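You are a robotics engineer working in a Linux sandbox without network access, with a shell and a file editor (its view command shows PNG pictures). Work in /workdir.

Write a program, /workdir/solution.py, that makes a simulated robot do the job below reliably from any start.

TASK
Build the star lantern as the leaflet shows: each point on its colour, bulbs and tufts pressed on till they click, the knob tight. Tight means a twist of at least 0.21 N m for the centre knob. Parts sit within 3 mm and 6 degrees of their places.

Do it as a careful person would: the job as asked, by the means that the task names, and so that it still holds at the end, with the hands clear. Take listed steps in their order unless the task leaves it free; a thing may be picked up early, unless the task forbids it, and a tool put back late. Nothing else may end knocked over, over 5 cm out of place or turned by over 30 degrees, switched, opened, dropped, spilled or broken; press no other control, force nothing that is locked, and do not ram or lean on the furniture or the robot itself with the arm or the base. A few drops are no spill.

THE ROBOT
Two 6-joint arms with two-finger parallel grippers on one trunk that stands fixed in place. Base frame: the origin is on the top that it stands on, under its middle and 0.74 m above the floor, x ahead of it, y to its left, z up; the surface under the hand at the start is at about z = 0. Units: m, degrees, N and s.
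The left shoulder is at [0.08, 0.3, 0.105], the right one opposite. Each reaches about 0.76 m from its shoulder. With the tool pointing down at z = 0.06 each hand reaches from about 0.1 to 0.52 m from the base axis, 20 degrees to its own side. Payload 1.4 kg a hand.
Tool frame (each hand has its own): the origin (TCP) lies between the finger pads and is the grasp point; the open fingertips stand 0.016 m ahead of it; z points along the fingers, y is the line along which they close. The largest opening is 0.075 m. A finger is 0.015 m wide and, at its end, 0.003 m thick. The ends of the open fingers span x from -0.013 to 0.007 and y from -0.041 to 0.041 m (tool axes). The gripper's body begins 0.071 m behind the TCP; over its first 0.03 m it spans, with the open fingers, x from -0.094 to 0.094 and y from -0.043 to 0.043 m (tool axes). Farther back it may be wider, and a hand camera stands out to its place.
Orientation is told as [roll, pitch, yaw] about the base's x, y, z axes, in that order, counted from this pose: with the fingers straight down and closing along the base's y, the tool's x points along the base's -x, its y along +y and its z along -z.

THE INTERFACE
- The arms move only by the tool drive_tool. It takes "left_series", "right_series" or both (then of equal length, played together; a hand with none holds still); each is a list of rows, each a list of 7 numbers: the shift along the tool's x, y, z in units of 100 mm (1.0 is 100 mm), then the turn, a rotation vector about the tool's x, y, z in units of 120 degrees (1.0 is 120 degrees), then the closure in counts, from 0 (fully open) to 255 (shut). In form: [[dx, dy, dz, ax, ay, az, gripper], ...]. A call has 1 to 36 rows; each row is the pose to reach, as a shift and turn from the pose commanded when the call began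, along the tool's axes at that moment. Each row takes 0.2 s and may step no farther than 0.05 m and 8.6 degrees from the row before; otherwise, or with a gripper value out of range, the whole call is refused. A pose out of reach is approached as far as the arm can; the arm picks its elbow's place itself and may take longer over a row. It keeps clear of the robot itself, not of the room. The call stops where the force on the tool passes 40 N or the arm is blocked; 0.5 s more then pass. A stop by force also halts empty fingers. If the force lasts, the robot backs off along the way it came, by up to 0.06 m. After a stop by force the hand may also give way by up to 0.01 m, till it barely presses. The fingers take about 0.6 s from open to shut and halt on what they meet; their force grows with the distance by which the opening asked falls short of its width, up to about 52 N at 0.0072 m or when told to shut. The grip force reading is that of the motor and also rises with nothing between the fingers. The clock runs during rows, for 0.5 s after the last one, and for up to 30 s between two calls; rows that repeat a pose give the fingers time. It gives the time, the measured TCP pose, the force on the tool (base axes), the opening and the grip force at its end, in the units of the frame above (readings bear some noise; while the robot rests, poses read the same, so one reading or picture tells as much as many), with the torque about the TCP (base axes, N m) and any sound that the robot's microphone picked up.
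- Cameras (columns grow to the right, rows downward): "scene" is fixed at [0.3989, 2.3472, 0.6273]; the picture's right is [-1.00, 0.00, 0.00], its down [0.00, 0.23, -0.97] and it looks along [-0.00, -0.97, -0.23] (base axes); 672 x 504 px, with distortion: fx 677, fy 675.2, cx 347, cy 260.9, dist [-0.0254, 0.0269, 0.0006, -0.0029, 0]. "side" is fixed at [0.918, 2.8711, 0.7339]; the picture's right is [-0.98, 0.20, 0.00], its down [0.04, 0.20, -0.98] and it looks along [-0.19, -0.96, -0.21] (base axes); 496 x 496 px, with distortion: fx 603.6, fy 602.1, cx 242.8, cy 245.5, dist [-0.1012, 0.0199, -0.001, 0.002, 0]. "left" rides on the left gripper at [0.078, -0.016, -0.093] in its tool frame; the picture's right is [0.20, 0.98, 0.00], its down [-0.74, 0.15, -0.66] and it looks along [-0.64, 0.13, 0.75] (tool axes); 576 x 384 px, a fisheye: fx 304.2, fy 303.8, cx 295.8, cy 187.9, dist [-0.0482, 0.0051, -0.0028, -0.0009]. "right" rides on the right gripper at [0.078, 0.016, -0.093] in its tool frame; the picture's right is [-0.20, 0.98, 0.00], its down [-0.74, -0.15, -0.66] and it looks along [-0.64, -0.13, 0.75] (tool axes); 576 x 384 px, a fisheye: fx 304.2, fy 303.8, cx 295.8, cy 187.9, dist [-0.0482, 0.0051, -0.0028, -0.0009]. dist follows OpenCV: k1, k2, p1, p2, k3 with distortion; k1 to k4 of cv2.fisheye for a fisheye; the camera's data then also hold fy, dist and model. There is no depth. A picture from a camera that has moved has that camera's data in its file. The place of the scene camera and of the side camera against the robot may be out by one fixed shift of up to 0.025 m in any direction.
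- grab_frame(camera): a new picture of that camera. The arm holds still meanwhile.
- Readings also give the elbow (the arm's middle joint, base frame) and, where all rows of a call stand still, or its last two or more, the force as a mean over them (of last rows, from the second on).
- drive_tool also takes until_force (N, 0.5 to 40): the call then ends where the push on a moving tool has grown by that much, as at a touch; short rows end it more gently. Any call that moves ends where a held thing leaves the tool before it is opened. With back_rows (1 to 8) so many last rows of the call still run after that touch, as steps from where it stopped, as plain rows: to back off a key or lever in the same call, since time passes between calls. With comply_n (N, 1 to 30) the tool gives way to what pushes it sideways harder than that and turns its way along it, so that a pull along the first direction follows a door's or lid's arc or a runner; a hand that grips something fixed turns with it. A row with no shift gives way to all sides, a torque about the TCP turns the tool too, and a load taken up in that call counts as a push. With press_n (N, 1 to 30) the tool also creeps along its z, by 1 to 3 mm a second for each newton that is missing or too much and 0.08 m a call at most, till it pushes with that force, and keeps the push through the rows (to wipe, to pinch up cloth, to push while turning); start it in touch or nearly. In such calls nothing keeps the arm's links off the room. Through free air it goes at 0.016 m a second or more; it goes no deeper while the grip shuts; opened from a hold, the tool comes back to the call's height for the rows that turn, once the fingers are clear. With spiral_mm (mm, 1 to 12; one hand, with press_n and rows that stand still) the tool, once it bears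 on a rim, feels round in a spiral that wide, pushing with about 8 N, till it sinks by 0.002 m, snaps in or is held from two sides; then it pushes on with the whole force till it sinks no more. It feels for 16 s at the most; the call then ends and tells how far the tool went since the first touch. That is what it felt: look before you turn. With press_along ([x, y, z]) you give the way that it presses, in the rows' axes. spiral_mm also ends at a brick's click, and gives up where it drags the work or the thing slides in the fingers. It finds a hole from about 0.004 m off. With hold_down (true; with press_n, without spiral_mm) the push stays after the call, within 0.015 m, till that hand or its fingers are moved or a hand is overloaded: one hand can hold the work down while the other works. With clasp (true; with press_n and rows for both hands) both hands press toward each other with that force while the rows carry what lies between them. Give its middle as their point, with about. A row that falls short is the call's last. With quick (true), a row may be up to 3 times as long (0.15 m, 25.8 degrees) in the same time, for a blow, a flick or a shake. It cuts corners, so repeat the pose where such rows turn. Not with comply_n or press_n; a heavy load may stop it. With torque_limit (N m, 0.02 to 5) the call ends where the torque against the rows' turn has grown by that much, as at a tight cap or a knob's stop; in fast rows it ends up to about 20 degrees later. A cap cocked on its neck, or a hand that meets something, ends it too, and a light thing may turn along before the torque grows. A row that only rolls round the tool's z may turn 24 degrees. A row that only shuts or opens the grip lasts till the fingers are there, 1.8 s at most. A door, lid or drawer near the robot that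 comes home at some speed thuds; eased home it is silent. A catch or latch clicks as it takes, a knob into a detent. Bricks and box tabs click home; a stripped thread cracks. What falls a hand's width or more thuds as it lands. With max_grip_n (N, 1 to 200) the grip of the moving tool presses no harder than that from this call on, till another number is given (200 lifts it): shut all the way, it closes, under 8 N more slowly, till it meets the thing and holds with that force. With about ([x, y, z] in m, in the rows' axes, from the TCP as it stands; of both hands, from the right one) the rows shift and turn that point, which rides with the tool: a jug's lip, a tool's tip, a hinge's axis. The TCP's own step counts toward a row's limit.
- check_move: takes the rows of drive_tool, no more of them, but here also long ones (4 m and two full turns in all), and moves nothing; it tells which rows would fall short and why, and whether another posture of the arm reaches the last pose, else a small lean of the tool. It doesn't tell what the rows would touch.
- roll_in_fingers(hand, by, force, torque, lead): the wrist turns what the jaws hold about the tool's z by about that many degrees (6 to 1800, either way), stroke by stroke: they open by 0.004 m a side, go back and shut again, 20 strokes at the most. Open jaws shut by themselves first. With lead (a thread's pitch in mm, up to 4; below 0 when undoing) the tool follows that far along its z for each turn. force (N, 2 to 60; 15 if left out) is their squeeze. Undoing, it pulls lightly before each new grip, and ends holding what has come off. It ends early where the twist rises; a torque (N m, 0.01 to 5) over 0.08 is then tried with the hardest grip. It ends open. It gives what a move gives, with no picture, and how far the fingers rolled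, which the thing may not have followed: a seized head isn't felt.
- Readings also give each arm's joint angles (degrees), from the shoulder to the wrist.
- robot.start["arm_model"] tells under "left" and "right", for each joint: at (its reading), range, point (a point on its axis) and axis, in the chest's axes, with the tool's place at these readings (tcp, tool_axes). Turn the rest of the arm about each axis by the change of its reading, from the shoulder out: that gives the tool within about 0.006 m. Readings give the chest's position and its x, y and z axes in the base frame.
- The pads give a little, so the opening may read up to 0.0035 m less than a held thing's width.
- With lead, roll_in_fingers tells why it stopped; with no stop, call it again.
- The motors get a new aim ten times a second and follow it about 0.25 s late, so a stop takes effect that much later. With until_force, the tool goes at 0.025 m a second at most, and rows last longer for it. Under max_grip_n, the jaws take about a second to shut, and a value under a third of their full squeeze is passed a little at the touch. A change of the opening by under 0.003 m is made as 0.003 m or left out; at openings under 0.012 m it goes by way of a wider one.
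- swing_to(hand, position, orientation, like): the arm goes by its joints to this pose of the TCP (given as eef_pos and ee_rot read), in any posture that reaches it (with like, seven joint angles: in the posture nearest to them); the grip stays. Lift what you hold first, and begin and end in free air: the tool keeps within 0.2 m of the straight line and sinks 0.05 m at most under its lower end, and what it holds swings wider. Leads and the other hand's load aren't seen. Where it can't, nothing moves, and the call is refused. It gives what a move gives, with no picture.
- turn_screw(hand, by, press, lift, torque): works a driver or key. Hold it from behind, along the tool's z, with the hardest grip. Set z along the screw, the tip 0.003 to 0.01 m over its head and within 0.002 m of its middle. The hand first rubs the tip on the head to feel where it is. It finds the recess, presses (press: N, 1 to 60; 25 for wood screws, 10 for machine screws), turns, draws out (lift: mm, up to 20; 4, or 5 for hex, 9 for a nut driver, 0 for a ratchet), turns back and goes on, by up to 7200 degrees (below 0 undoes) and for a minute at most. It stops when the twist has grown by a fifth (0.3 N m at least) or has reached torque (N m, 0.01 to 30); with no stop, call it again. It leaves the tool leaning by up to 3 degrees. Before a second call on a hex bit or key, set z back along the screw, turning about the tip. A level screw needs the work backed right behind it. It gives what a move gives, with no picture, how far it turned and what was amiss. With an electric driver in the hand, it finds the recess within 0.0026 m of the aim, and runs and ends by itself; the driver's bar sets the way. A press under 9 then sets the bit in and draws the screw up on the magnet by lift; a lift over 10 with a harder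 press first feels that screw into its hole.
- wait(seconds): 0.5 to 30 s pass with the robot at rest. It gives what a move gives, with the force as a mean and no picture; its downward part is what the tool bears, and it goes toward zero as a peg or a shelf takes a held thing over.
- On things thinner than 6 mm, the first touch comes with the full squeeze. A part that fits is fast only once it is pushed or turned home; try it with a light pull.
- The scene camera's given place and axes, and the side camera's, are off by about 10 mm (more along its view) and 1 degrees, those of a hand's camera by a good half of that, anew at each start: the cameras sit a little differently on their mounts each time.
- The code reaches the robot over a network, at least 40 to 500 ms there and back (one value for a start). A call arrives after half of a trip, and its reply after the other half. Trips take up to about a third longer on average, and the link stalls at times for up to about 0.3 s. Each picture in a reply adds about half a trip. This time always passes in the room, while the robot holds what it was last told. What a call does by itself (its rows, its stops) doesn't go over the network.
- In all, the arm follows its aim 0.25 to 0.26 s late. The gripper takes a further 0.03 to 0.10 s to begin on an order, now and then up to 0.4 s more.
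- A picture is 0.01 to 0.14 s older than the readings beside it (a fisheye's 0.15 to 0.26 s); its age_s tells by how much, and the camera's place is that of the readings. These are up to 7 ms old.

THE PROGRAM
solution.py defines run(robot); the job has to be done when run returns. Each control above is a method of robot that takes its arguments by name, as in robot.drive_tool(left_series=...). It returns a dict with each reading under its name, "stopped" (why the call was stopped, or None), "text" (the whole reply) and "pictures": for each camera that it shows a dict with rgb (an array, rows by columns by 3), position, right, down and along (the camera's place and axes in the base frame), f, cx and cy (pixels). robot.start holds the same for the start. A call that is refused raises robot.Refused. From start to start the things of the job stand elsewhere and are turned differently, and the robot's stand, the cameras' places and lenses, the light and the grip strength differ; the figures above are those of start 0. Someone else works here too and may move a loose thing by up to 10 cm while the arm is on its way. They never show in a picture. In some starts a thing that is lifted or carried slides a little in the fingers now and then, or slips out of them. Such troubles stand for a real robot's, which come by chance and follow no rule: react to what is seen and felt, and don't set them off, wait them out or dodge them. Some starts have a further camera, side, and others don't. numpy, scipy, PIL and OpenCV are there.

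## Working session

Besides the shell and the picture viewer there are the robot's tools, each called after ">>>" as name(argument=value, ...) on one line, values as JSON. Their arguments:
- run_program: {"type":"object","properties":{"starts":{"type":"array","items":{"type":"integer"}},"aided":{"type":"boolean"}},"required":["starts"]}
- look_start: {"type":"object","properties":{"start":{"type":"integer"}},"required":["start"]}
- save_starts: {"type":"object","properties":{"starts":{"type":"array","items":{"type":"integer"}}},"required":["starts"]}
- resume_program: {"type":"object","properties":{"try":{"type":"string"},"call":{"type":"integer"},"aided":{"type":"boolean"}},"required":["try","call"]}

Start 0 reads:
t: 0.0
left_eef_pos: [0.3973, 0.2933, 0.1153]
left_ee_rot: [-0.8, 0.7, 0.5]
left_wrist_force: [-0.5, -1.2, 0.3]
left_wrist_torque: [0.02, -0.01, 0.02]
left_opening: 0.075
left_grip_force: 0.1
left_joint angles: [0.6, 25.2, 0.0, 76.1, 79.4, 89.2, 1.1]
left_elbow: [0.192, 0.2992, 0.3441]
right_eef_pos: [0.3969, -0.2942, 0.1222]
right_ee_rot: [0.7, 1.1, -0.4]
right_wrist_force: [0.1, 0.4, 0.5]
right_wrist_torque: [-0.01, -0.01, -0.01]
right_opening: 0.075
right_grip_force: 0.0
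right_joint angles: [0.5, 25.6, 0.0, 74.0, 81.5, 89.3, 0.9]
right_elbow: [0.1941, -0.2988, 0.3431]
chest position: [0.0001, -0.0, 0.1052]
chest axes: [[1.0, 0.0, 0.0], [0.0, 1.0, 0.0], [0.0, 0.0, 1.0]]
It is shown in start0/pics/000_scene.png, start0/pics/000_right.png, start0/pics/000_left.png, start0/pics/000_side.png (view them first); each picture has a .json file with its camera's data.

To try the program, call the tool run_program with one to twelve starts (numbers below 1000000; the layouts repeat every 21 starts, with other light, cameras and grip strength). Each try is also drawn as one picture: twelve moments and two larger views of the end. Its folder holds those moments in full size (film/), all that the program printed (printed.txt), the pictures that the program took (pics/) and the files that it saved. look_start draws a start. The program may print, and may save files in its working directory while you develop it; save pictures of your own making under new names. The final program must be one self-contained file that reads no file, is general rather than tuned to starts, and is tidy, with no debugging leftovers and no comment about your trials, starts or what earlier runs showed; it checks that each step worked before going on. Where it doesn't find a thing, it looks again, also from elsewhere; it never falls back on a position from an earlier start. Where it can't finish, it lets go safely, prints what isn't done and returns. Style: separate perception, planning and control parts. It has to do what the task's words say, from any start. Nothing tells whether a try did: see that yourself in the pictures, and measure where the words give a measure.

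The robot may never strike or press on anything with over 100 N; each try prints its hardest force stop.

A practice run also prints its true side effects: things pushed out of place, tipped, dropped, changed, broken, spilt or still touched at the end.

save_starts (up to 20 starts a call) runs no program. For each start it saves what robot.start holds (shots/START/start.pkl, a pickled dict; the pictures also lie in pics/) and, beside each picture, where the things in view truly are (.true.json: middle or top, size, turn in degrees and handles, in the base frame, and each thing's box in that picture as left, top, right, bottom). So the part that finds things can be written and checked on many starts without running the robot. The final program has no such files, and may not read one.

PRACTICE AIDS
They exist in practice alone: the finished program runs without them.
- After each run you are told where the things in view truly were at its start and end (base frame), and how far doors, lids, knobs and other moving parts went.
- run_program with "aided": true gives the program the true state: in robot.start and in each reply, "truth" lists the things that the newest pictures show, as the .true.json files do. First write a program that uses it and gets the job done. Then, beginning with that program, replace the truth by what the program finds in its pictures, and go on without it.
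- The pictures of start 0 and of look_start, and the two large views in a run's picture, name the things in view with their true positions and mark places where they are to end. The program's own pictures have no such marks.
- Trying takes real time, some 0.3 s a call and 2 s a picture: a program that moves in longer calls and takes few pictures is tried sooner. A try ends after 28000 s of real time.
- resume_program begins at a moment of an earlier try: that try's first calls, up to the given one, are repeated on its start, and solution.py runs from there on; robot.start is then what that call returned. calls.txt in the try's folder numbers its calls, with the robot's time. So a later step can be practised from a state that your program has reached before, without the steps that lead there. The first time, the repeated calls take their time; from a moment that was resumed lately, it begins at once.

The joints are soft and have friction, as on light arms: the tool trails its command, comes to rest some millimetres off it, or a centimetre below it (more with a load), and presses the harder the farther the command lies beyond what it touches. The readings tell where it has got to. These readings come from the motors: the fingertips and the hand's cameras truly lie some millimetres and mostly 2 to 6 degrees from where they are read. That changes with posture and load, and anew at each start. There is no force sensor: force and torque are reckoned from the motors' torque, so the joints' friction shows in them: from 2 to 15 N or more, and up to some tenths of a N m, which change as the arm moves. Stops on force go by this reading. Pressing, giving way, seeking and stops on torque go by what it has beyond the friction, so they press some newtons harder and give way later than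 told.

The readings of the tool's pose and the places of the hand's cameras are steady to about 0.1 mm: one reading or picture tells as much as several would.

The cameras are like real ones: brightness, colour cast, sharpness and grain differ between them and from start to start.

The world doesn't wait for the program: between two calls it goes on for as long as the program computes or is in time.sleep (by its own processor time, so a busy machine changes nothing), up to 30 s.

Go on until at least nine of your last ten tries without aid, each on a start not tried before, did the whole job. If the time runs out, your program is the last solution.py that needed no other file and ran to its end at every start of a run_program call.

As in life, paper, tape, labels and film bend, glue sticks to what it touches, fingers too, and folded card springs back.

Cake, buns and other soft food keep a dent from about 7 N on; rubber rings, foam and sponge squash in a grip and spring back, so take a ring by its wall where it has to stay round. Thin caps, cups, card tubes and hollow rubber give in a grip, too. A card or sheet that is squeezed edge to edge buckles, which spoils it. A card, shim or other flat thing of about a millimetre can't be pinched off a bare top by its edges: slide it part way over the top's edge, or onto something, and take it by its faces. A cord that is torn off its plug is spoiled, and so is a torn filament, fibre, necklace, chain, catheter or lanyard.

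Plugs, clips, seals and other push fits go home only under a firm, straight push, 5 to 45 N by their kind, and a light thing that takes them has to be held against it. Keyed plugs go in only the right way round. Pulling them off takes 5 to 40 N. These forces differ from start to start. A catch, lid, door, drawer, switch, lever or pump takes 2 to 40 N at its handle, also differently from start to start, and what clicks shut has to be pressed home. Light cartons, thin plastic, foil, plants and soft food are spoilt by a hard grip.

```bash
cd /workdir; ls -laR . | head -60; cat start0/pics/*.json | head -150; nproc; free -g; python3 -c "import sys, numpy, scipy, cv2; print(sys.version, numpy.__version__, scipy.__version__, cv2.__version__)"
```

```text
.:
total 16
drwxr-xr-x  4 agent agent 4096 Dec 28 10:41 .
drwxr-xr-x 22 root  root  4096 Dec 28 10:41 ..
drwxr-xr-x  2 agent agent 4096 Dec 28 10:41 pics
drwxr-xr-x  3 agent agent 4096 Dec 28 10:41 start0

./pics:
total 8
drwxr-xr-x 2 agent agent 4096 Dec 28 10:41 .
drwxr-xr-x 4 agent agent 4096 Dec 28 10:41 ..

./start0:
total 12
drwxr-xr-x 3 agent agent 4096 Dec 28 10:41 .
drwxr-xr-x 4 agent agent 4096 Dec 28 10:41 ..
drwxr-xr-x 2 agent agent 4096 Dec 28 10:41 pics

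./start0/pics:
total 1552
drwxr-xr-x 2 agent agent   4096 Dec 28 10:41 .
drwxr-xr-x 3 agent agent   4096 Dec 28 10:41 ..
-rw-r--r-- 1 agent agent    274 Jan  1  1970 000_left.json
-rw-r--r-- 1 agent agent 377002 Jan  1  1970 000_left.png
-rw-r--r-- 1 agent agent    278 Jan  1  1970 000_right.json
-rw-r--r-- 1 agent agent 270457 Jan  1  1970 000_right.png
-rw-r--r-- 1 agent agent    272 Jan  1  1970 000_scene.json
-rw-r--r-- 1 agent agent 526646 Jan  1  1970 000_scene.png
-rw-r--r-- 1 agent agent    272 Jan  1  1970 000_side.json
-rw-r--r-- 1 agent agent 378015 Jan  1  1970 000_side.png
{"position": [0.3202, 0.2784, 0.2095], "right": [-0.2123, 0.9772, -0.0108], "down": [0.745, 0.169, 0.6452], "along": [0.6323, 0.129, -0.7639], "f": 304.2, "cx": 295.8, "cy": 187.9, "fy": 303.8, "dist": [-0.0482, 0.0051, -0.0028, -0.0009], "model": "fisheye", "age_s": 0.216}{"position": [0.3215, -0.2787, 0.2175], "right": [0.2092, 0.9778, 0.0093], "down": [0.7499, -0.1666, 0.6402], "along": [0.6276, -0.1268, -0.7681], "f": 304.2, "cx": 295.8, "cy": 187.9, "fy": 303.8, "dist": [-0.0482, 0.0051, -0.0028, -0.0009], "model": "fisheye", "age_s": 0.159}{"position": [0.3989, 2.3472, 0.6273], "right": [-1.0, 0.0002, 0.0], "down": [0.0001, 0.226, -0.9741], "along": [-0.0002, -0.9741, -0.226], "f": 677.0, "cx": 347.0, "cy": 260.9, "fy": 675.2, "dist": [-0.0254, 0.0269, 0.0006, -0.0029, 0], "model": "radial", "age_s": 0.115}{"position": [0.918, 2.8711, 0.7339], "right": [-0.9805, 0.1964, 0.0], "down": [0.0405, 0.202, -0.9786], "along": [-0.1922, -0.9595, -0.206], "f": 603.6, "cx": 242.8, "cy": 245.5, "fy": 602.1, "dist": [-0.1012, 0.0199, -0.001, 0.002, 0], "model": "radial", "age_s": 0.051}2
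               total        used        free      shared  buff/cache   available
Mem:               3           0           3           0           0           3
Swap:              0           0           0
3.13.15 (main, Aug  5 2026, 12:25:43) [GCC 15.3.0] 2.3.5 1.16.1 4.12.0
```

View /workdir/start0/pics/000_scene.png

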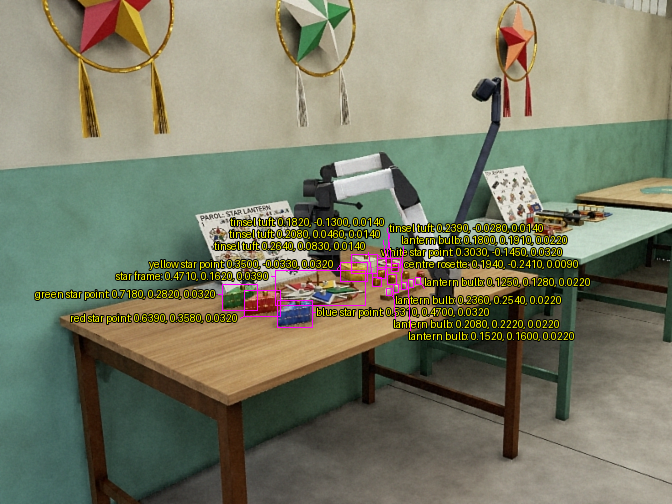

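View /workdir/start0/pics/000_right.png

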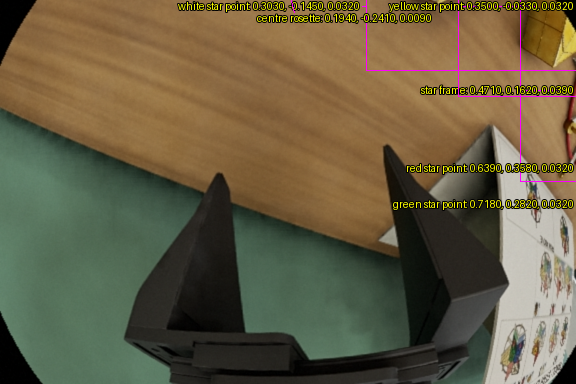

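View /workdir/start0/pics/000_left.png

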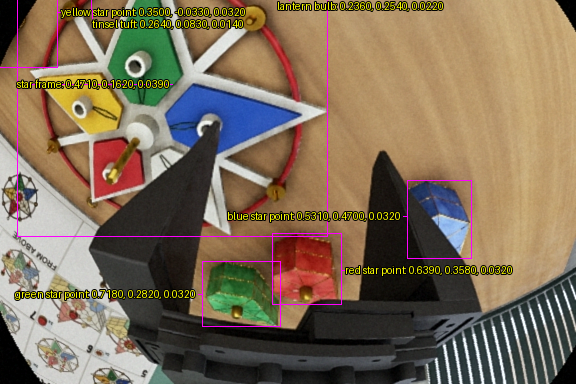

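View /workdir/start0/pics/000_side.png

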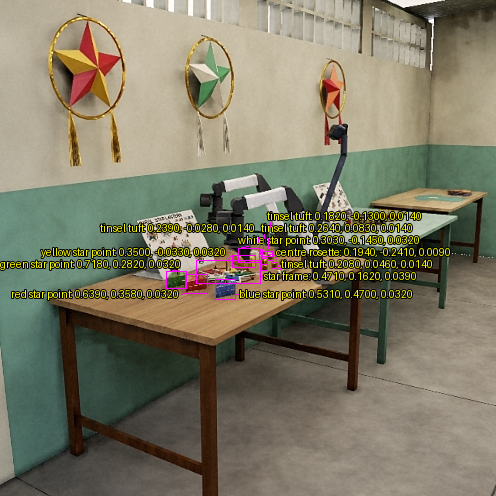

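>>> save_starts(starts=[0,1,2,3,4,5,6,7,8,9,10,11,12,13,14,15,16,17,18,19])

```text
shots/0: start.pkl, pics/000_scene.true.json, pics/000_right.true.json, pics/000_left.true.json, pics/000_side.true.json
shots/1: start.pkl, pics/000_scene.true.json, pics/000_right.true.json, pics/000_left.true.json, pics/000_side.true.json
shots/2: start.pkl, pics/000_scene.true.json, pics/000_right.true.json, pics/000_left.true.json, pics/000_side.true.json
shots/3: start.pkl, pics/000_scene.true.json, pics/000_right.true.json, pics/000_left.true.json, pics/000_side.true.json
shots/4: start.pkl, pics/000_scene.true.json, pics/000_right.true.json, pics/000_left.true.json, pics/000_side.true.json
shots/5: start.pkl, pics/000_scene.true.json, pics/000_right.true.json, pics/000_left.true.json, pics/000_side.true.json
shots/6: start.pkl, pics/000_scene.true.json, pics/000_right.true.json, pics/000_left.true.json, pics/000_side.true.json
shots/7: start.pkl, pics/000_scene.true.json, pics/000_right.true.json, pics/000_left.true.json, pics/000_side.true.json
shots/8: start.pkl, pics/000_scene.true.json, pics/000_right.true.json, pics/000_left.true.json, pics/000_side.true.json
shots/9: start.pkl, pics/000_scene.true.json, pics/000_right.true.json, pics/000_left.true.json, pics/000_side.true.json
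shots/10: start.pkl, pics/000_scene.true.json, pics/000_right.true.json, pics/000_left.true.json, pics/000_side.true.json
shots/11: start.pkl, pics/000_scene.true.json, pics/000_right.true.json, pics/000_left.true.json, pics/000_side.true.json
shots/12: start.pkl, pics/000_scene.true.json, pics/000_right.true.json, pics/000_left.true.json, pics/000_side.true.json
shots/13: start.pkl, pics/000_scene.true.json, pics/000_right.true.json, pics/000_left.true.json, pics/000_side.true.json
shots/14: start.pkl, pics/000_scene.true.json, pics/000_right.true.json, pics/000_left.true.json, pics/000_side.true.json
shots/15: start.pkl, pics/000_scene.true.json, pics/000_right.true.json, pics/000_left.true.json, pics/000_side.true.json
shots/16: start.pkl, pics/000_scene.true.json, pics/000_right.true.json, pics/000_left.true.json, pics/000_side.true.json
shots/17: start.pkl, pics/000_scene.true.json, pics/000_right.true.json, pics/000_left.true.json, pics/000_side.true.json
shots/18: start.pkl, pics/000_scene.true.json, pics/000_right.true.json, pics/000_left.true.json, pics/000_side.true.json
shots/19: start.pkl, pics/000_scene.true.json, pics/000_right.true.json, pics/000_left.true.json, pics/000_side.true.json
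```

```bash
cd /workdir; ls -la shots/0 shots/0/pics; python3 -c "
import json
for c in ['scene','left','right']:
    d=json.load(open(f'shots/0/pics/000_{c}.true.json'))
    print(c, type(d))
    if isinstance(d,dict):
        for k,v in d.items():
            if isinstance(v,list):
                print(k)
                for x in v: print('  ',x)
            else: print(k,v)
    else:
        for x in d: print('  ',x)
"
python3 -c "
import pickle
d=pickle.load(open('shots/0/start.pkl','rb'))
for k,v in d.items():
    if k=='pictures':
        for c,p in v.items(): print(c,{a:(b if a!='rgb' else b.shape) for a,b in p.items()})
    else: print(k,repr(v))
"
```

```text
shots/0:
total 3028
drwxr-xr-x  3 agent agent    4096 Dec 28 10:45 .
drwxr-xr-x 22 agent agent    4096 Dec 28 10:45 ..
drwxr-xr-x  2 agent agent    4096 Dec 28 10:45 pics
-rw-r--r--  1 agent agent 3086644 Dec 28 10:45 start.pkl

shots/0/pics:
total 1592
drwxr-xr-x 2 agent agent   4096 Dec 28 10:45 .
drwxr-xr-x 3 agent agent   4096 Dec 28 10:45 ..
-rw-r--r-- 1 agent agent    274 Jan  1  1970 000_left.json
-rw-r--r-- 1 agent agent 382625 Jan  1  1970 000_left.png
-rw-r--r-- 1 agent agent   2550 Jan  1  1970 000_left.true.json
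-rw-r--r-- 1 agent agent    278 Jan  1  1970 000_right.json
-rw-r--r-- 1 agent agent 273205 Jan  1  1970 000_right.png
-rw-r--r-- 1 agent agent   2524 Jan  1  1970 000_right.true.json
-rw-r--r-- 1 agent agent    272 Jan  1  1970 000_scene.json
-rw-r--r-- 1 agent agent 536718 Jan  1  1970 000_scene.png
-rw-r--r-- 1 agent agent   2814 Jan  1  1970 000_scene.true.json
-rw-r--r-- 1 agent agent    272 Jan  1  1970 000_side.json
-rw-r--r-- 1 agent agent 387380 Jan  1  1970 000_side.png
-rw-r--r-- 1 agent agent   2669 Jan  1  1970 000_side.true.json
scene <class 'dict'>
time_s 0.0
things
   {'name': 'star frame', 'centre': [0.471, 0.162, 0.039], 'size': [0.299, 0.301, 0.079], 'yaw': -129.0, 'tilt': 0, 'foot_top_z': [-0.001, 0.078], 'box': [275, 270, 365, 305]}
   {'name': 'red star point', 'centre': [0.639, 0.358, 0.032], 'size': [0.126, 0.079, 0.063], 'yaw': 45.0, 'tilt': 0, 'foot_top_z': [0.0, 0.063], 'box': [244, 290, 280, 316]}
   {'name': 'yellow star point', 'centre': [0.35, -0.033, 0.032], 'size': [0.126, 0.079, 0.063], 'yaw': -42.0, 'tilt': 0, 'foot_top_z': [0.0, 0.063], 'box': [340, 262, 367, 281]}
   {'name': 'green star point', 'centre': [0.718, 0.282, 0.032], 'size': [0.126, 0.079, 0.063], 'yaw': 49.0, 'tilt': 0, 'foot_top_z': [0.0, 0.063], 'box': [222, 284, 257, 310]}
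   {'name': 'blue star point', 'centre': [0.531, 0.47, 0.032], 'size': [0.126, 0.079, 0.063], 'yaw': 47.0, 'tilt': 0, 'foot_top_z': [0.0, 0.063], 'box': [277, 300, 312, 327]}
   {'name': 'white star point', 'centre': [0.303, -0.145, 0.032], 'size': [0.126, 0.079, 0.063], 'yaw': -48.0, 'tilt': 0, 'foot_top_z': [0.0, 0.063], 'box': [351, 254, 377, 273]}
   {'name': 'centre rosette', 'centre': [0.194, -0.241, 0.009], 'size': [0.088, 0.084, 0.018], 'yaw': -152.0, 'tilt': 0, 'foot_top_z': [0.0, 0.018], 'box': [377, 258, 400, 267]}
   {'name': 'lantern bulb', 'centre': [0.236, 0.254, 0.022], 'size': [0.018, 0.018, 0.032], 'yaw': -132.0, 'tilt': 0, 'foot_top_z': [0.006, 0.038], 'box': [386, 288, 391, 295]}
   {'name': 'lantern bulb', 'centre': [0.208, 0.222, 0.022], 'size': [0.018, 0.018, 0.032], 'yaw': -132.0, 'tilt': 0, 'foot_top_z': [0.006, 0.038], 'box': [393, 284, 398, 292]}
   {'name': 'lantern bulb', 'centre': [0.18, 0.191, 0.022], 'size': [0.018, 0.018, 0.032], 'yaw': -132.0, 'tilt': 0, 'foot_top_z': [0.006, 0.038], 'box': [401, 282, 406, 289]}
   {'name': 'lantern bulb', 'centre': [0.152, 0.16, 0.022], 'size': [0.018, 0.018, 0.032], 'yaw': -132.0, 'tilt': 0, 'foot_top_z': [0.006, 0.038], 'box': [408, 279, 413, 287]}
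   {'name': 'lantern bulb', 'centre': [0.125, 0.128, 0.022], 'size': [0.018, 0.018, 0.032], 'yaw': -132.0, 'tilt': 0, 'foot_top_z': [0.006, 0.038], 'box': [415, 277, 420, 284]}
   {'name': 'tinsel tuft', 'centre': [0.264, 0.083, 0.014], 'size': [0.027, 0.027, 0.028], 'yaw': -130.0, 'tilt': 0, 'foot_top_z': [0.0, 0.029], 'box': [372, 277, 381, 286]}
   {'name': 'tinsel tuft', 'centre': [0.208, 0.046, 0.014], 'size': [0.027, 0.027, 0.028], 'yaw': -111.0, 'tilt': 0, 'foot_top_z': [0.0, 0.029], 'box': [387, 274, 396, 284]}
   {'name': 'tinsel tuft', 'centre': [0.239, -0.028, 0.014], 'size': [0.027, 0.027, 0.028], 'yaw': -138.0, 'tilt': 0, 'foot_top_z': [0.0, 0.029], 'box': [377, 269, 385, 278]}
   {'name': 'tinsel tuft', 'centre': [0.182, -0.13, 0.014], 'size': [0.027, 0.027, 0.028], 'yaw': -134.0, 'tilt': 0, 'foot_top_z': [0.0, 0.029], 'box': [391, 263, 398, 271]}
left <class 'dict'>
time_s 0.0
things
   {'name': 'star frame', 'centre': [0.471, 0.162, 0.039], 'size': [0.299, 0.301, 0.079], 'yaw': -129.0, 'tilt': 0, 'foot_top_z': [-0.001, 0.078], 'box': [17, -70, 327, 236]}
   {'name': 'red star point', 'centre': [0.639, 0.358, 0.032], 'size': [0.126, 0.079, 0.063], 'yaw': 45.0, 'tilt': 0, 'foot_top_z': [0.0, 0.063], 'box': [272, 233, 341, 304]}
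   {'name': 'yellow star point', 'centre': [0.35, -0.033, 0.032], 'size': [0.126, 0.079, 0.063], 'yaw': -42.0, 'tilt': 0, 'foot_top_z': [0.0, 0.063], 'box': [-11, -43, 57, 67]}
   {'name': 'green star point', 'centre': [0.718, 0.282, 0.032], 'size': [0.126, 0.079, 0.063], 'yaw': 49.0, 'tilt': 0, 'foot_top_z': [0.0, 0.063], 'box': [202, 261, 280, 326]}
   {'name': 'blue star point', 'centre': [0.531, 0.47, 0.032], 'size': [0.126, 0.079, 0.063], 'yaw': 47.0, 'tilt': 0, 'foot_top_z': [0.0, 0.063], 'box': [407, 180, 471, 258]}
   {'name': 'white star point', 'centre': [0.303, -0.145, 0.032], 'size': [0.126, 0.079, 0.063], 'yaw': -48.0, 'tilt': 0, 'foot_top_z': [0.0, 0.063]}
   {'name': 'centre rosette', 'centre': [0.194, -0.241, 0.009], 'size': [0.088, 0.084, 0.018], 'yaw': -152.0, 'tilt': 0, 'foot_top_z': [0.0, 0.018]}
   {'name': 'lantern bulb', 'centre': [0.236, 0.254, 0.022], 'size': [0.018, 0.018, 0.032], 'yaw': -132.0, 'tilt': 0, 'foot_top_z': [0.006, 0.038], 'box': [277, -135, 302, -131]}
   {'name': 'lantern bulb', 'centre': [0.208, 0.222, 0.022], 'size': [0.018, 0.018, 0.032], 'yaw': -132.0, 'tilt': 0, 'foot_top_z': [0.006, 0.038]}
   {'name': 'lantern bulb', 'centre': [0.18, 0.191, 0.022], 'size': [0.018, 0.018, 0.032], 'yaw': -132.0, 'tilt': 0, 'foot_top_z': [0.006, 0.038]}
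   {'name': 'lantern bulb', 'centre': [0.152, 0.16, 0.022], 'size': [0.018, 0.018, 0.032], 'yaw': -132.0, 'tilt': 0, 'foot_top_z': [0.006, 0.038]}
   {'name': 'lantern bulb', 'centre': [0.125, 0.128, 0.022], 'size': [0.018, 0.018, 0.032], 'yaw': -132.0, 'tilt': 0, 'foot_top_z': [0.006, 0.038]}
   {'name': 'tinsel tuft', 'centre': [0.264, 0.083, 0.014], 'size': [0.027, 0.027, 0.028], 'yaw': -130.0, 'tilt': 0, 'foot_top_z': [0.0, 0.029], 'box': [44, -84, 88, -49]}
   {'name': 'tinsel tuft', 'centre': [0.208, 0.046, 0.014], 'size': [0.027, 0.027, 0.028], 'yaw': -111.0, 'tilt': 0, 'foot_top_z': [0.0, 0.029]}
   {'name': 'tinsel tuft', 'centre': [0.239, -0.028, 0.014], 'size': [0.027, 0.027, 0.028], 'yaw': -138.0, 'tilt': 0, 'foot_top_z': [0.0, 0.029]}
   {'name': 'tinsel tuft', 'centre': [0.182, -0.13, 0.014], 'size': [0.027, 0.027, 0.028], 'yaw': -134.0, 'tilt': 0, 'foot_top_z': [0.0, 0.029]}
right <class 'dict'>
time_s 0.0
things
   {'name': 'star frame', 'centre': [0.471, 0.162, 0.039], 'size': [0.299, 0.301, 0.079], 'yaw': -129.0, 'tilt': 0, 'foot_top_z': [-0.001, 0.078], 'box': [520, -6, 619, 181]}
   {'name': 'red star point', 'centre': [0.639, 0.358, 0.032], 'size': [0.126, 0.079, 0.063], 'yaw': 45.0, 'tilt': 0, 'foot_top_z': [0.0, 0.063], 'box': [615, 159, 619, 174]}
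   {'name': 'yellow star point', 'centre': [0.35, -0.033, 0.032], 'size': [0.126, 0.079, 0.063], 'yaw': -42.0, 'tilt': 0, 'foot_top_z': [0.0, 0.063], 'box': [458, -94, 610, 96]}
   {'name': 'green star point', 'centre': [0.718, 0.282, 0.032], 'size': [0.126, 0.079, 0.063], 'yaw': 49.0, 'tilt': 0, 'foot_top_z': [0.0, 0.063], 'box': [586, 178, 619, 225]}
   {'name': 'blue star point', 'centre': [0.531, 0.47, 0.032], 'size': [0.126, 0.079, 0.063], 'yaw': 47.0, 'tilt': 0, 'foot_top_z': [0.0, 0.063]}
   {'name': 'white star point', 'centre': [0.303, -0.145, 0.032], 'size': [0.126, 0.079, 0.063], 'yaw': -48.0, 'tilt': 0, 'foot_top_z': [0.0, 0.063], 'box': [366, -130, 599, 70]}
   {'name': 'centre rosette', 'centre': [0.194, -0.241, 0.009], 'size': [0.088, 0.084, 0.018], 'yaw': -152.0, 'tilt': 0, 'foot_top_z': [0.0, 0.018], 'box': [257, -134, 331, -123]}
   {'name': 'lantern bulb', 'centre': [0.236, 0.254, 0.022], 'size': [0.018, 0.018, 0.032], 'yaw': -132.0, 'tilt': 0, 'foot_top_z': [0.006, 0.038]}
   {'name': 'lantern bulb', 'centre': [0.208, 0.222, 0.022], 'size': [0.018, 0.018, 0.032], 'yaw': -132.0, 'tilt': 0, 'foot_top_z': [0.006, 0.038]}
   {'name': 'lantern bulb', 'centre': [0.18, 0.191, 0.022], 'size': [0.018, 0.018, 0.032], 'yaw': -132.0, 'tilt': 0, 'foot_top_z': [0.006, 0.038]}
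   {'name': 'lantern bulb', 'centre': [0.152, 0.16, 0.022], 'size': [0.018, 0.018, 0.032], 'yaw': -132.0, 'tilt': 0, 'foot_top_z': [0.006, 0.038]}
   {'name': 'lantern bulb', 'centre': [0.125, 0.128, 0.022], 'size': [0.018, 0.018, 0.032], 'yaw': -132.0, 'tilt': 0, 'foot_top_z': [0.006, 0.038]}
   {'name': 'tinsel tuft', 'centre': [0.264, 0.083, 0.014], 'size': [0.027, 0.027, 0.028], 'yaw': -130.0, 'tilt': 0, 'foot_top_z': [0.0, 0.029]}
   {'name': 'tinsel tuft', 'centre': [0.208, 0.046, 0.014], 'size': [0.027, 0.027, 0.028], 'yaw': -111.0, 'tilt': 0, 'foot_top_z': [0.0, 0.029]}
   {'name': 'tinsel tuft', 'centre': [0.239, -0.028, 0.014], 'size': [0.027, 0.027, 0.028], 'yaw': -138.0, 'tilt': 0, 'foot_top_z': [0.0, 0.029]}
   {'name': 'tinsel tuft', 'centre': [0.182, -0.13, 0.014], 'size': [0.027, 0.027, 0.028], 'yaw': -134.0, 'tilt': 0, 'foot_top_z': [0.0, 0.029]}
stopped None
text 't: 0.0\nleft_eef_pos: [0.3973, 0.2933, 0.1153]\nleft_ee_rot: [-0.8, 0.7, 0.5]\nleft_wrist_force: [-0.5, -1.2, 0.3]\nleft_wrist_torque: [0.02, -0.01, 0.02]\nleft_opening: 0.075\nleft_grip_force: 0.1\nleft_joint angles: [0.6, 25.2, 0.0, 76.1, 79.4, 89.2, 1.1]\nleft_elbow: [0.192, 0.2992, 0.3441]\nright_eef_pos: [0.3969, -0.2942, 0.1222]\nright_ee_rot: [0.7, 1.1, -0.4]\nright_wrist_force: [0.1, 0.4, 0.5]\nright_wrist_torque: [-0.01, -0.01, -0.01]\nright_opening: 0.075\nright_grip_force: 0.0\nright_joint angles: [0.5, 25.6, 0.0, 74.0, 81.5, 89.3, 0.9]\nright_elbow: [0.1941, -0.2988, 0.3431]\nchest position: [0.0001, -0.0, 0.1052]\nchest axes: [[1.0, 0.0, 0.0], [0.0, 1.0, 0.0], [0.0, 0.0, 1.0]]'
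t 0.0
left_eef_pos [0.3973, 0.2933, 0.1153]
left_ee_rot [-0.8, 0.7, 0.5]
left_wrist_force [-0.5, -1.2, 0.3]
left_wrist_torque [0.02, -0.01, 0.02]
left_opening 0.075
left_grip_force 0.1
left_joint angles [0.6, 25.2, 0.0, 76.1, 79.4, 89.2, 1.1]
left_elbow [0.192, 0.2992, 0.3441]
right_eef_pos [0.3969, -0.2942, 0.1222]
right_ee_rot [0.7, 1.1, -0.4]
right_wrist_force [0.1, 0.4, 0.5]
right_wrist_torque [-0.01, -0.01, -0.01]
right_opening 0.075
right_grip_force 0.0
right_joint angles [0.5, 25.6, 0.0, 74.0, 81.5, 89.3, 0.9]
right_elbow [0.1941, -0.2988, 0.3431]
chest position [0.0001, -0.0, 0.1052]
chest axes [[1.0, 0.0, 0.0], [0.0, 1.0, 0.0], [0.0, 0.0, 1.0]]
scene {'position': array([0.3989, 2.3472, 0.6273]), 'right': array([-1.e+00,  2.e-04,  0.e+00]), 'down': array([ 1.000e-04,  2.260e-01, -9.741e-01]), 'along': array([-2.000e-04, -9.741e-01, -2.260e-01]), 'f': 677.0, 'cx': 347.0, 'cy': 260.9, 'fy': 675.2, 'dist': array([-0.0254,  0.0269,  0.0006, -0.0029,  0.    ]), 'model': 'radial', 'age_s': 0.115, 'rgb': (504, 672, 3)}
right {'position': array([ 0.3215, -0.2787,  0.2175]), 'right': array([0.2092, 0.9778, 0.0093]), 'down': array([ 0.7499, -0.1666,  0.6402]), 'along': array([ 0.6276, -0.1268, -0.7681]), 'f': 304.2, 'cx': 295.8, 'cy': 187.9, 'fy': 303.8, 'dist': array([-0.0482,  0.0051, -0.0028, -0.0009]), 'model': 'fisheye', 'age_s': 0.159, 'rgb': (384, 576, 3)}
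left {'position': array([0.3202, 0.2784, 0.2095]), 'right': array([-0.2123,  0.9772, -0.0108]), 'down': array([0.745 , 0.169 , 0.6452]), 'along': array([ 0.6323,  0.129 , -0.7639]), 'f': 304.2, 'cx': 295.8, 'cy': 187.9, 'fy': 303.8, 'dist': array([-0.0482,  0.0051, -0.0028, -0.0009]), 'model': 'fisheye', 'age_s': 0.216, 'rgb': (384, 576, 3)}
side {'position': array([0.918 , 2.8711, 0.7339]), 'right': array([-0.9805,  0.1964,  0.    ]), 'down': array([ 0.0405,  0.202 , -0.9786]), 'along': array([-0.1922, -0.9595, -0.206 ]), 'f': 603.6, 'cx': 242.8, 'cy': 245.5, 'fy': 602.1, 'dist': array([-0.1012,  0.0199, -0.001 ,  0.002 ,  0.    ]), 'model': 'radial', 'age_s': 0.051, 'rgb': (496, 496, 3)}
arm_model {'left': {'at': [0.58, 25.19, 0.0, 76.11, 79.39, 89.15, 1.06], 'range': [[-148.0, 173.0], [-88.0, 118.0], [0.0, 0.0], [2.0, 175.0], [-88.0, 88.0], [2.0, 178.0], [-118.0, 118.0]], 'point': [[0.06, 0.3, -0.0409], [0.08, 0.2998, 0.0], [0.08, 0.2998, 0.0], [0.1923, 0.2986, 0.2389], [0.4443, 0.2961, 0.2498], [0.483, 0.2957, 0.1753], [0.443, 0.2956, 0.1405]], 'axis': [[0.0, 0.0, -1.0], [0.0101, 1.0, 0.0], [0.0, 0.0, 0.0], [0.0101, 1.0, 0.0], [0.0101, 1.0, 0.0], [0.9999, -0.0101, -0.012], [0.0121, 0.0147, 0.9998]], 'slides': [False, False, False, False, False, False, False], 'tcp': [0.3974, 0.2933, 0.0101], 'tool_axes': [[-0.9999, -0.0083, 0.0122], [-0.0085, 0.9999, -0.0146], [-0.0121, -0.0147, -0.9998]]}, 'right': {'at': [0.51, 25.56, 0.0, 73.98, 81.53, 89.28, 0.93], 'range': [[-148.0, 173.0], [-88.0, 118.0], [0.0, 0.0], [2.0, 175.0], [-88.0, 88.0], [2.0, 178.0], [-118.0, 118.0]], 'point': [[0.06, -0.3, -0.0409], [0.08, -0.2998, 0.0], [0.08, -0.2998, 0.0], [0.1939, -0.2988, 0.2382], [0.4455, -0.2965, 0.2568], [0.4836, -0.2962, 0.182], [0.4434, -0.2961, 0.1475]], 'axis': [[0.0, 0.0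, 1.0], [-0.009, 1.0, 0.0], [0.0, 0.0, 0.0], [-0.009, 1.0, 0.0], [-0.009, 1.0, 0.0], [-0.9998, -0.009, 0.0187], [-0.0188, 0.0123, -0.9997]], 'slides': [False, False, False, False, False, False, False], 'tcp': [0.397, -0.2942, 0.0173], 'tool_axes': [[-0.9998, 0.0072, 0.0189], [0.0075, 0.9999, 0.0122], [-0.0188, 0.0123, -0.9997]]}}
```

```bash
cd /workdir; mkdir -p tmp; cat > tmp/m.py <<'E'
import pickle, numpy as np, cv2, sys, json
def sheet(ims, n):
    h=max(i.shape[0] for i in ims); w=max(i.shape[1] for i in ims)
    rows=(len(ims)+n-1)//n
    S=np.zeros((rows*h,n*w,3),np.uint8)
    for k,i in enumerate(ims):
        S[k//n*h:k//n*h+i.shape[0],k%n*w:k%n*w+i.shape[1]]=i
    return S
if __name__=='__main__':
    D=[pickle.load(open(f'shots/{s}/start.pkl','rb')) for s in range(20)]
    for a in range(0,20,4):
        ims=[]
        for s in range(a,a+4):
            p=D[s]['pictures']
            for c in ['left','right']:
                im=p[c]['rgb'][:,:,::-1].copy(); cv2.putText(im,f'{s} {c}',(10,20),0,0.7,(0,255,255),2); ims.append(im)
            ims.append(cv2.resize(p['scene']['rgb'][:,:,::-1],(512,384)))
        cv2.imwrite(f'tmp/s{a}.png',sheet(ims,3))
    for s in range(20):
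        p=D[s]['pictures']
        print(s,p['scene']['position'],p['scene']['rgb'].shape,p['left']['rgb'].shape,p['left']['f'],p['left']['model'], 'side' in p and p['side']['position'], D[s]['left_eef_pos'],D[s]['right_eef_pos'],D[s]['chest position'])
E
python3 tmp/m.py
python3 - <<'E'
import json
for s in range(20):
    T={}
    for c in ['scene','side','left','right']:
        try: d=json.load(open(f'/workdir/shots/{s}/pics/000_{c}.true.json'))
        except: continue
        for t in d['things']: T[(t['name'],tuple(t['centre']))]=t
    print('--',s)
    for k,t in sorted(T.items()): print('  ',t['name'],t['centre'],t['yaw'],t['size'],t['foot_top_z'], {a:b for a,b in t.items() if a not in('name','centre','size','yaw','tilt','foot_top_z','box')})
    if s>=5: break
E
```

```text
0 [0.3989 2.3472 0.6273] (504, 672, 3) (384, 576, 3) 304.2 fisheye [0.918  2.8711 0.7339] [0.3973, 0.2933, 0.1153] [0.3969, -0.2942, 0.1222] [0.0001, -0.0, 0.1052]
1 [1.99   1.3936 0.6535] (504, 672, 3) (384, 576, 3) 304.2 fisheye [2.9863 3.0039 0.8432] [0.3979, 0.2939, 0.1128] [0.3877, -0.2199, 0.122] [-0.0002, -0.0001, 0.1051]
2 [1.1628 2.491  1.1907] (504, 672, 3) (384, 576, 3) 304.2 fisheye [-2.1517 -2.8158  1.0039] [0.3977, 0.2938, 0.1066] [0.3983, -0.2935, 0.1204] [0.0001, 0.0, 0.1049]
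3 [0.8271 1.8024 0.7035] (504, 672, 3) (384, 576, 3) 304.2 fisheye [0.4378 3.2932 0.8044] [0.3981, 0.2932, 0.1124] [0.3977, -0.293, 0.1213] [-0.0001, 0.0001, 0.105]
4 [0.8357 1.6354 1.1104] (504, 672, 3) (384, 576, 3) 304.2 fisheye [0.8715 3.5295 1.1914] [0.3978, 0.2935, 0.1132] [0.3984, -0.2931, 0.1213] [-0.0, -0.0002, 0.1051]
5 [-1.5103  1.6078  1.3648] (504, 672, 3) (384, 576, 3) 304.2 fisheye [-2.6614  1.4251  0.9462] [0.3967, 0.2925, 0.1136] [0.3986, -0.2933, 0.1212] [0.0001, 0.0001, 0.1049]
6 [1.2596 0.6006 0.741 ] (504, 672, 3) (384, 576, 3) 304.2 fisheye [0.5418 3.2304 0.8446] [0.3983, 0.2931, 0.112] [0.3994, -0.293, 0.1211] [0.0001, 0.0, 0.1051]
7 [0.7314 1.8607 1.0294] (504, 672, 3) (384, 576, 3) 304.2 fisheye [0.8844 4.1809 1.5356] [0.3978, 0.2929, 0.1126] [0.3986, -0.293, 0.1212] [-0.0001, -0.0, 0.1051]
8 [0.4918 2.1952 0.8845] (504, 672, 3) (384, 576, 3) 304.2 fisheye [1.0311 2.681  1.0528] [0.3985, 0.2931, 0.1126] [0.3978, -0.2935, 0.1211] [-0.0001, -0.0001, 0.105]
9 [2.4961 3.9141 1.1998] (504, 672, 3) (384, 576, 3) 304.2 fisheye [2.5847 0.8198 1.0776] [0.3987, 0.2927, 0.1111] [0.3882, -0.2199, 0.1198] [-0.0001, 0.0, 0.105]
10 [-4.5041  2.3504  1.5646] (504, 672, 3) (384, 576, 3) 304.2 fisheye [-2.2792  1.558   1.2512] [0.3983, 0.2934, 0.1106] [0.3969, -0.2941, 0.1255] [0.0002, -0.0002, 0.1051]
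11 [0.8881 2.1612 1.246 ] (504, 672, 3) (384, 576, 3) 304.2 fisheye [0.3688 3.7729 1.5254] [0.3971, 0.2936, 0.1132] [0.3984, -0.2937, 0.1215] [0.0001, -0.0, 0.1049]
12 [0.7788 1.8365 0.853 ] (504, 672, 3) (384, 576, 3) 304.2 fisheye [1.3855 2.2374 1.0145] [0.3981, 0.2928, 0.1128] [0.3985, -0.2936, 0.1212] [0.0001, -0.0001, 0.105]
13 [0.6687 2.0368 0.694 ] (504, 672, 3) (384, 576, 3) 304.2 fisheye [1.1179 2.3862 1.4693] [0.3974, 0.2933, 0.1129] [0.399, -0.2943, 0.1213] [-0.0002, 0.0001, 0.1048]
14 [-1.1397  2.507   1.1407] (504, 672, 3) (384, 576, 3) 304.2 fisheye [-2.4567  1.9398  1.0456] [0.3979, 0.2928, 0.1129] [0.3978, -0.2936, 0.1213] [-0.0, 0.0002, 0.105]
15 [-0.9877  4.4512  0.8565] (504, 672, 3) (384, 576, 3) 304.2 fisheye [1.0655 2.1161 0.7154] [0.3976, 0.2935, 0.1125] [0.3983, -0.2934, 0.1213] [-0.0, -0.0001, 0.105]
16 [1.5149 0.3308 1.2911] (504, 672, 3) (384, 576, 3) 304.2 fisheye [3.0482 1.3503 1.5063] [0.3985, 0.2942, 0.1132] [0.3879, -0.2195, 0.1216] [0.0001, 0.0001, 0.1051]
17 [1.3717 0.8837 1.4373] (504, 672, 3) (384, 576, 3) 304.2 fisheye [0.6099 1.8505 1.3173] [0.3981, 0.2928, 0.1137] [0.3984, -0.294, 0.1217] [-0.0001, 0.0002, 0.1052]
18 [-1.2507  4.295   1.5215] (504, 672, 3) (384, 576, 3) 304.2 fisheye [0.5815 1.9658 1.0805] [0.3983, 0.294, 0.1123] [0.398, -0.2939, 0.1218] [-0.0, -0.0, 0.105]
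19 [1.741  2.5862 1.0682] (504, 672, 3) (384, 576, 3) 304.2 fisheye [1.6498 0.2884 0.9065] [0.3984, 0.2936, 0.1148] [0.2991, -0.2423, 0.1241] [0.0003, 0.0, 0.105]
-- 0
   blue star point [0.531, 0.47, 0.032] 47.0 [0.126, 0.079, 0.063] [0.0, 0.063] {}
   centre rosette [0.194, -0.241, 0.009] -152.0 [0.088, 0.084, 0.018] [0.0, 0.018] {}
   green star point [0.718, 0.282, 0.032] 49.0 [0.126, 0.079, 0.063] [0.0, 0.063] {}
   lantern bulb [0.125, 0.128, 0.022] -132.0 [0.018, 0.018, 0.032] [0.006, 0.038] {}
   lantern bulb [0.152, 0.16, 0.022] -132.0 [0.018, 0.018, 0.032] [0.006, 0.038] {}
   lantern bulb [0.18, 0.191, 0.022] -132.0 [0.018, 0.018, 0.032] [0.006, 0.038] {}
   lantern bulb [0.208, 0.222, 0.022] -132.0 [0.018, 0.018, 0.032] [0.006, 0.038] {}
   lantern bulb [0.236, 0.254, 0.022] -132.0 [0.018, 0.018, 0.032] [0.006, 0.038] {}
   red star point [0.639, 0.358, 0.032] 45.0 [0.126, 0.079, 0.063] [0.0, 0.063] {}
   star frame [0.471, 0.162, 0.039] -129.0 [0.299, 0.301, 0.079] [-0.001, 0.078] {}
   tinsel tuft [0.182, -0.13, 0.014] -134.0 [0.027, 0.027, 0.028] [0.0, 0.029] {}
   tinsel tuft [0.208, 0.046, 0.014] -111.0 [0.027, 0.027, 0.028] [0.0, 0.029] {}
   tinsel tuft [0.239, -0.028, 0.014] -138.0 [0.027, 0.027, 0.028] [0.0, 0.029] {}
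   tinsel tuft [0.264, 0.083, 0.014] -130.0 [0.027, 0.027, 0.028] [0.0, 0.029] {}
   white star point [0.303, -0.145, 0.032] -48.0 [0.126, 0.079, 0.063] [0.0, 0.063] {}
   yellow star point [0.35, -0.033, 0.032] -42.0 [0.126, 0.079, 0.063] [0.0, 0.063] {}
-- 1
   blue star point [0.741, 0.077, 0.032] 0.0 [0.126, 0.079, 0.063] [0.0, 0.063] {}
   centre knob [0.09, 0.152, 0.011] 149.0 [0.03, 0.03, 0.021] [0.0, 0.021] {}
   centre rosette [0.066, -0.129, 0.009] 170.0 [0.088, 0.084, 0.018] [0.0, 0.018] {}
   green star point [0.765, -0.179, 0.032] 1.0 [0.126, 0.079, 0.063] [0.0, 0.063] {}
   lantern bulb [0.197, 0.145, 0.022] 158.0 [0.018, 0.018, 0.032] [0.006, 0.038] {}
   lantern bulb [0.236, 0.129, 0.022] 158.0 [0.018, 0.018, 0.032] [0.006, 0.038] {}
   lantern bulb [0.274, 0.113, 0.022] 158.0 [0.018, 0.018, 0.032] [0.006, 0.038] {}
   lantern bulb [0.313, 0.097, 0.022] 158.0 [0.018, 0.018, 0.032] [0.006, 0.038] {}
   red star point [0.786, -0.045, 0.032] 0.0 [0.126, 0.079, 0.063] [0.0, 0.063] {}
   star frame [0.51, -0.065, 0.039] -179.0 [0.299, 0.301, 0.079] [-0.001, 0.078] {}
   tinsel tuft [0.153, 0.041, 0.014] 168.0 [0.027, 0.027, 0.028] [0.0, 0.029] {}
   tinsel tuft [0.154, -0.052, 0.014] 166.0 [0.027, 0.027, 0.028] [0.0, 0.029] {}
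   tinsel tuft [0.234, 0.016, 0.014] -176.0 [0.027, 0.027, 0.028] [0.0, 0.029] {}
   tinsel tuft [0.298, 0.024, 0.014] -151.0 [0.027, 0.027, 0.028] [0.0, 0.029] {}
   white star point [0.179, -0.225, 0.032] -96.0 [0.126, 0.079, 0.063] [0.0, 0.063] {}
   yellow star point [0.284, -0.149, 0.032] -86.0 [0.126, 0.079, 0.063] [0.0, 0.063] {}
-- 2
   blue star point [0.546, 0.474, 0.032] 44.0 [0.126, 0.079, 0.063] [0.0, 0.063] {}
   centre rosette [0.217, -0.249, 0.009] -120.0 [0.088, 0.084, 0.018] [0.0, 0.018] {}
   green star point [0.744, 0.295, 0.032] 54.0 [0.126, 0.079, 0.063] [0.0, 0.063] {}
   lantern bulb [0.055, 0.072, 0.022] -159.0 [0.018, 0.018, 0.032] [0.006, 0.038] {}
   lantern bulb [0.094, 0.087, 0.022] -159.0 [0.018, 0.018, 0.032] [0.006, 0.038] {}
   lantern bulb [0.133, 0.103, 0.022] -159.0 [0.018, 0.018, 0.032] [0.006, 0.038] {}
   lantern bulb [0.172, 0.118, 0.022] -159.0 [0.018, 0.018, 0.032] [0.006, 0.038] {}
   lantern bulb [0.211, 0.133, 0.022] -159.0 [0.018, 0.018, 0.032] [0.006, 0.038] {}
   red star point [0.644, 0.362, 0.032] 40.0 [0.126, 0.079, 0.063] [0.0, 0.063] {}
   star frame [0.475, 0.17, 0.039] -130.0 [0.299, 0.301, 0.079] [-0.001, 0.078] {}
   tinsel tuft [0.193, -0.019, 0.014] -122.0 [0.027, 0.027, 0.028] [0.0, 0.029] {}
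   tinsel tuft [0.233, -0.064, 0.014] -99.0 [0.027, 0.027, 0.028] [0.0, 0.029] {}
   tinsel tuft [0.245, 0.004, 0.014] -136.0 [0.027, 0.027, 0.028] [0.0, 0.029] {}
   tinsel tuft [0.272, 0.061, 0.014] -153.0 [0.027, 0.027, 0.028] [0.0, 0.029] {}
   white star point [0.299, -0.149, 0.032] -41.0 [0.126, 0.079, 0.063] [0.0, 0.063] {}
   yellow star point [0.36, -0.051, 0.032] -39.0 [0.126, 0.079, 0.063] [0.0, 0.063] {}
-- 3
   blue star point [0.562, 0.464, 0.032] 54.0 [0.126, 0.079, 0.063] [0.0, 0.063] {}
   centre rosette [0.2, -0.263, 0.009] -104.0 [0.088, 0.084, 0.018] [0.0, 0.018] {}
   green star point [0.773, 0.258, 0.032] 47.0 [0.126, 0.079, 0.063] [0.0, 0.063] {}
   lantern bulb [0.091, -0.018, 0.022] -143.0 [0.018, 0.018, 0.032] [0.006, 0.038] {}
   lantern bulb [0.124, 0.007, 0.022] -143.0 [0.018, 0.018, 0.032] [0.006, 0.038] {}
   lantern bulb [0.158, 0.032, 0.022] -143.0 [0.018, 0.018, 0.032] [0.006, 0.038] {}
   lantern bulb [0.192, 0.057, 0.022] -143.0 [0.018, 0.018, 0.032] [0.006, 0.038] {}
   lantern bulb [0.225, 0.082, 0.022] -143.0 [0.018, 0.018, 0.032] [0.006, 0.038] {}
   red star point [0.636, 0.372, 0.032] 54.0 [0.126, 0.079, 0.063] [0.0, 0.063] {}
   star frame [0.477, 0.171, 0.039] -131.0 [0.299, 0.301, 0.079] [-0.001, 0.078] {}
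   tinsel tuft [0.146, 0.112, 0.014] -120.0 [0.027, 0.027, 0.028] [0.0, 0.029] {}
   tinsel tuft [0.184, -0.035, 0.014] -122.0 [0.027, 0.027, 0.028] [0.0, 0.029] {}
   tinsel tuft [0.265, 0.052, 0.014] -143.0 [0.027, 0.027, 0.028] [0.0, 0.029] {}
   tinsel tuft [0.27, 0.244, 0.014] -122.0 [0.027, 0.027, 0.028] [0.0, 0.029] {}
   white star point [0.279, -0.119, 0.032] -42.0 [0.126, 0.079, 0.063] [0.0, 0.063] {}
   yellow star point [0.356, -0.035, 0.032] -34.0 [0.126, 0.079, 0.063] [0.0, 0.063] {}
-- 4
   blue star point [0.421, 0.486, 0.032] 47.0 [0.126, 0.079, 0.063] [0.0, 0.063] {}
   centre rosette [0.185, -0.205, 0.009] -138.0 [0.088, 0.084, 0.018] [0.0, 0.018] {}
   green star point [0.755, 0.302, 0.032] 54.0 [0.126, 0.079, 0.063] [0.0, 0.063] {}
   lantern bulb [0.076, 0.136, 0.022] -142.0 [0.018, 0.018, 0.032] [0.006, 0.038] {}
   lantern bulb [0.109, 0.162, 0.022] -142.0 [0.018, 0.018, 0.032] [0.006, 0.038] {}
   lantern bulb [0.143, 0.188, 0.022] -142.0 [0.018, 0.018, 0.032] [0.006, 0.038] {}
   lantern bulb [0.176, 0.214, 0.022] -142.0 [0.018, 0.018, 0.032] [0.006, 0.038] {}
   red star point [0.648, 0.372, 0.032] 53.0 [0.126, 0.079, 0.063] [0.0, 0.063] {}
   star frame [0.489, 0.174, 0.039] -137.0 [0.299, 0.301, 0.079] [-0.001, 0.078] {}
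   tinsel tuft [0.111, -0.125, 0.014] -131.0 [0.027, 0.027, 0.028] [0.0, 0.029] {}
   tinsel tuft [0.121, 0.057, 0.014] -144.0 [0.027, 0.027, 0.028] [0.0, 0.029] {}
   tinsel tuft [0.192, 0.057, 0.014] -141.0 [0.027, 0.027, 0.028] [0.0, 0.029] {}
   tinsel tuft [0.243, 0.02, 0.014] -109.0 [0.027, 0.027, 0.028] [0.0, 0.029] {}
   tinsel tuft [0.303, 0.095, 0.014] -104.0 [0.027, 0.027, 0.028] [0.0, 0.029] {}
   white star point [0.294, -0.148, 0.032] -43.0 [0.126, 0.079, 0.063] [0.0, 0.063] {}
   yellow star point [0.339, -0.039, 0.032] -41.0 [0.126, 0.079, 0.063] [0.0, 0.063] {}
-- 5
   blue star point [0.195, 0.527, 0.032] 103.0 [0.126, 0.079, 0.063] [0.0, 0.063] {}
   centre rosette [0.397, -0.169, 0.009] -98.0 [0.088, 0.084, 0.018] [0.0, 0.018] {}
   green star point [0.456, 0.603, 0.032] 98.0 [0.126, 0.079, 0.063] [0.0, 0.063] {}
   lantern bulb [0.115, -0.04, 0.022] -109.0 [0.018, 0.018, 0.032] [0.006, 0.038] {}
   lantern bulb [0.129, 0.0, 0.022] -109.0 [0.018, 0.018, 0.032] [0.006, 0.038] {}
   lantern bulb [0.143, 0.04, 0.022] -109.0 [0.018, 0.018, 0.032] [0.006, 0.038] {}
   lantern bulb [0.157, 0.079, 0.022] -109.0 [0.018, 0.018, 0.032] [0.006, 0.038] {}
   red star point [0.341, 0.603, 0.032] 78.0 [0.126, 0.079, 0.063] [0.0, 0.063] {}
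   star frame [0.36, 0.282, 0.039] -91.0 [0.299, 0.301, 0.079] [-0.001, 0.078] {}
   tinsel tuft [0.216, -0.012, 0.014] -124.0 [0.027, 0.027, 0.028] [0.0, 0.029] {}
   tinsel tuft [0.264, 0.081, 0.014] -95.0 [0.027, 0.027, 0.028] [0.0, 0.029] {}
   tinsel tuft [0.269, 0.033, 0.014] -87.0 [0.027, 0.027, 0.028] [0.0, 0.029] {}
   tinsel tuft [0.358, 0.092, 0.014] -112.0 [0.027, 0.027, 0.028] [0.0, 0.029] {}
   tinsel tuft [0.387, -0.046, 0.014] -99.0 [0.027, 0.027, 0.028] [0.0, 0.029] {}
   white star point [0.518, -0.057, 0.032] 2.0 [0.126, 0.079, 0.063] [0.0, 0.063] {}
   yellow star point [0.466, 0.063, 0.032] -3.0 [0.126, 0.079, 0.063] [0.0, 0.063] {}
```

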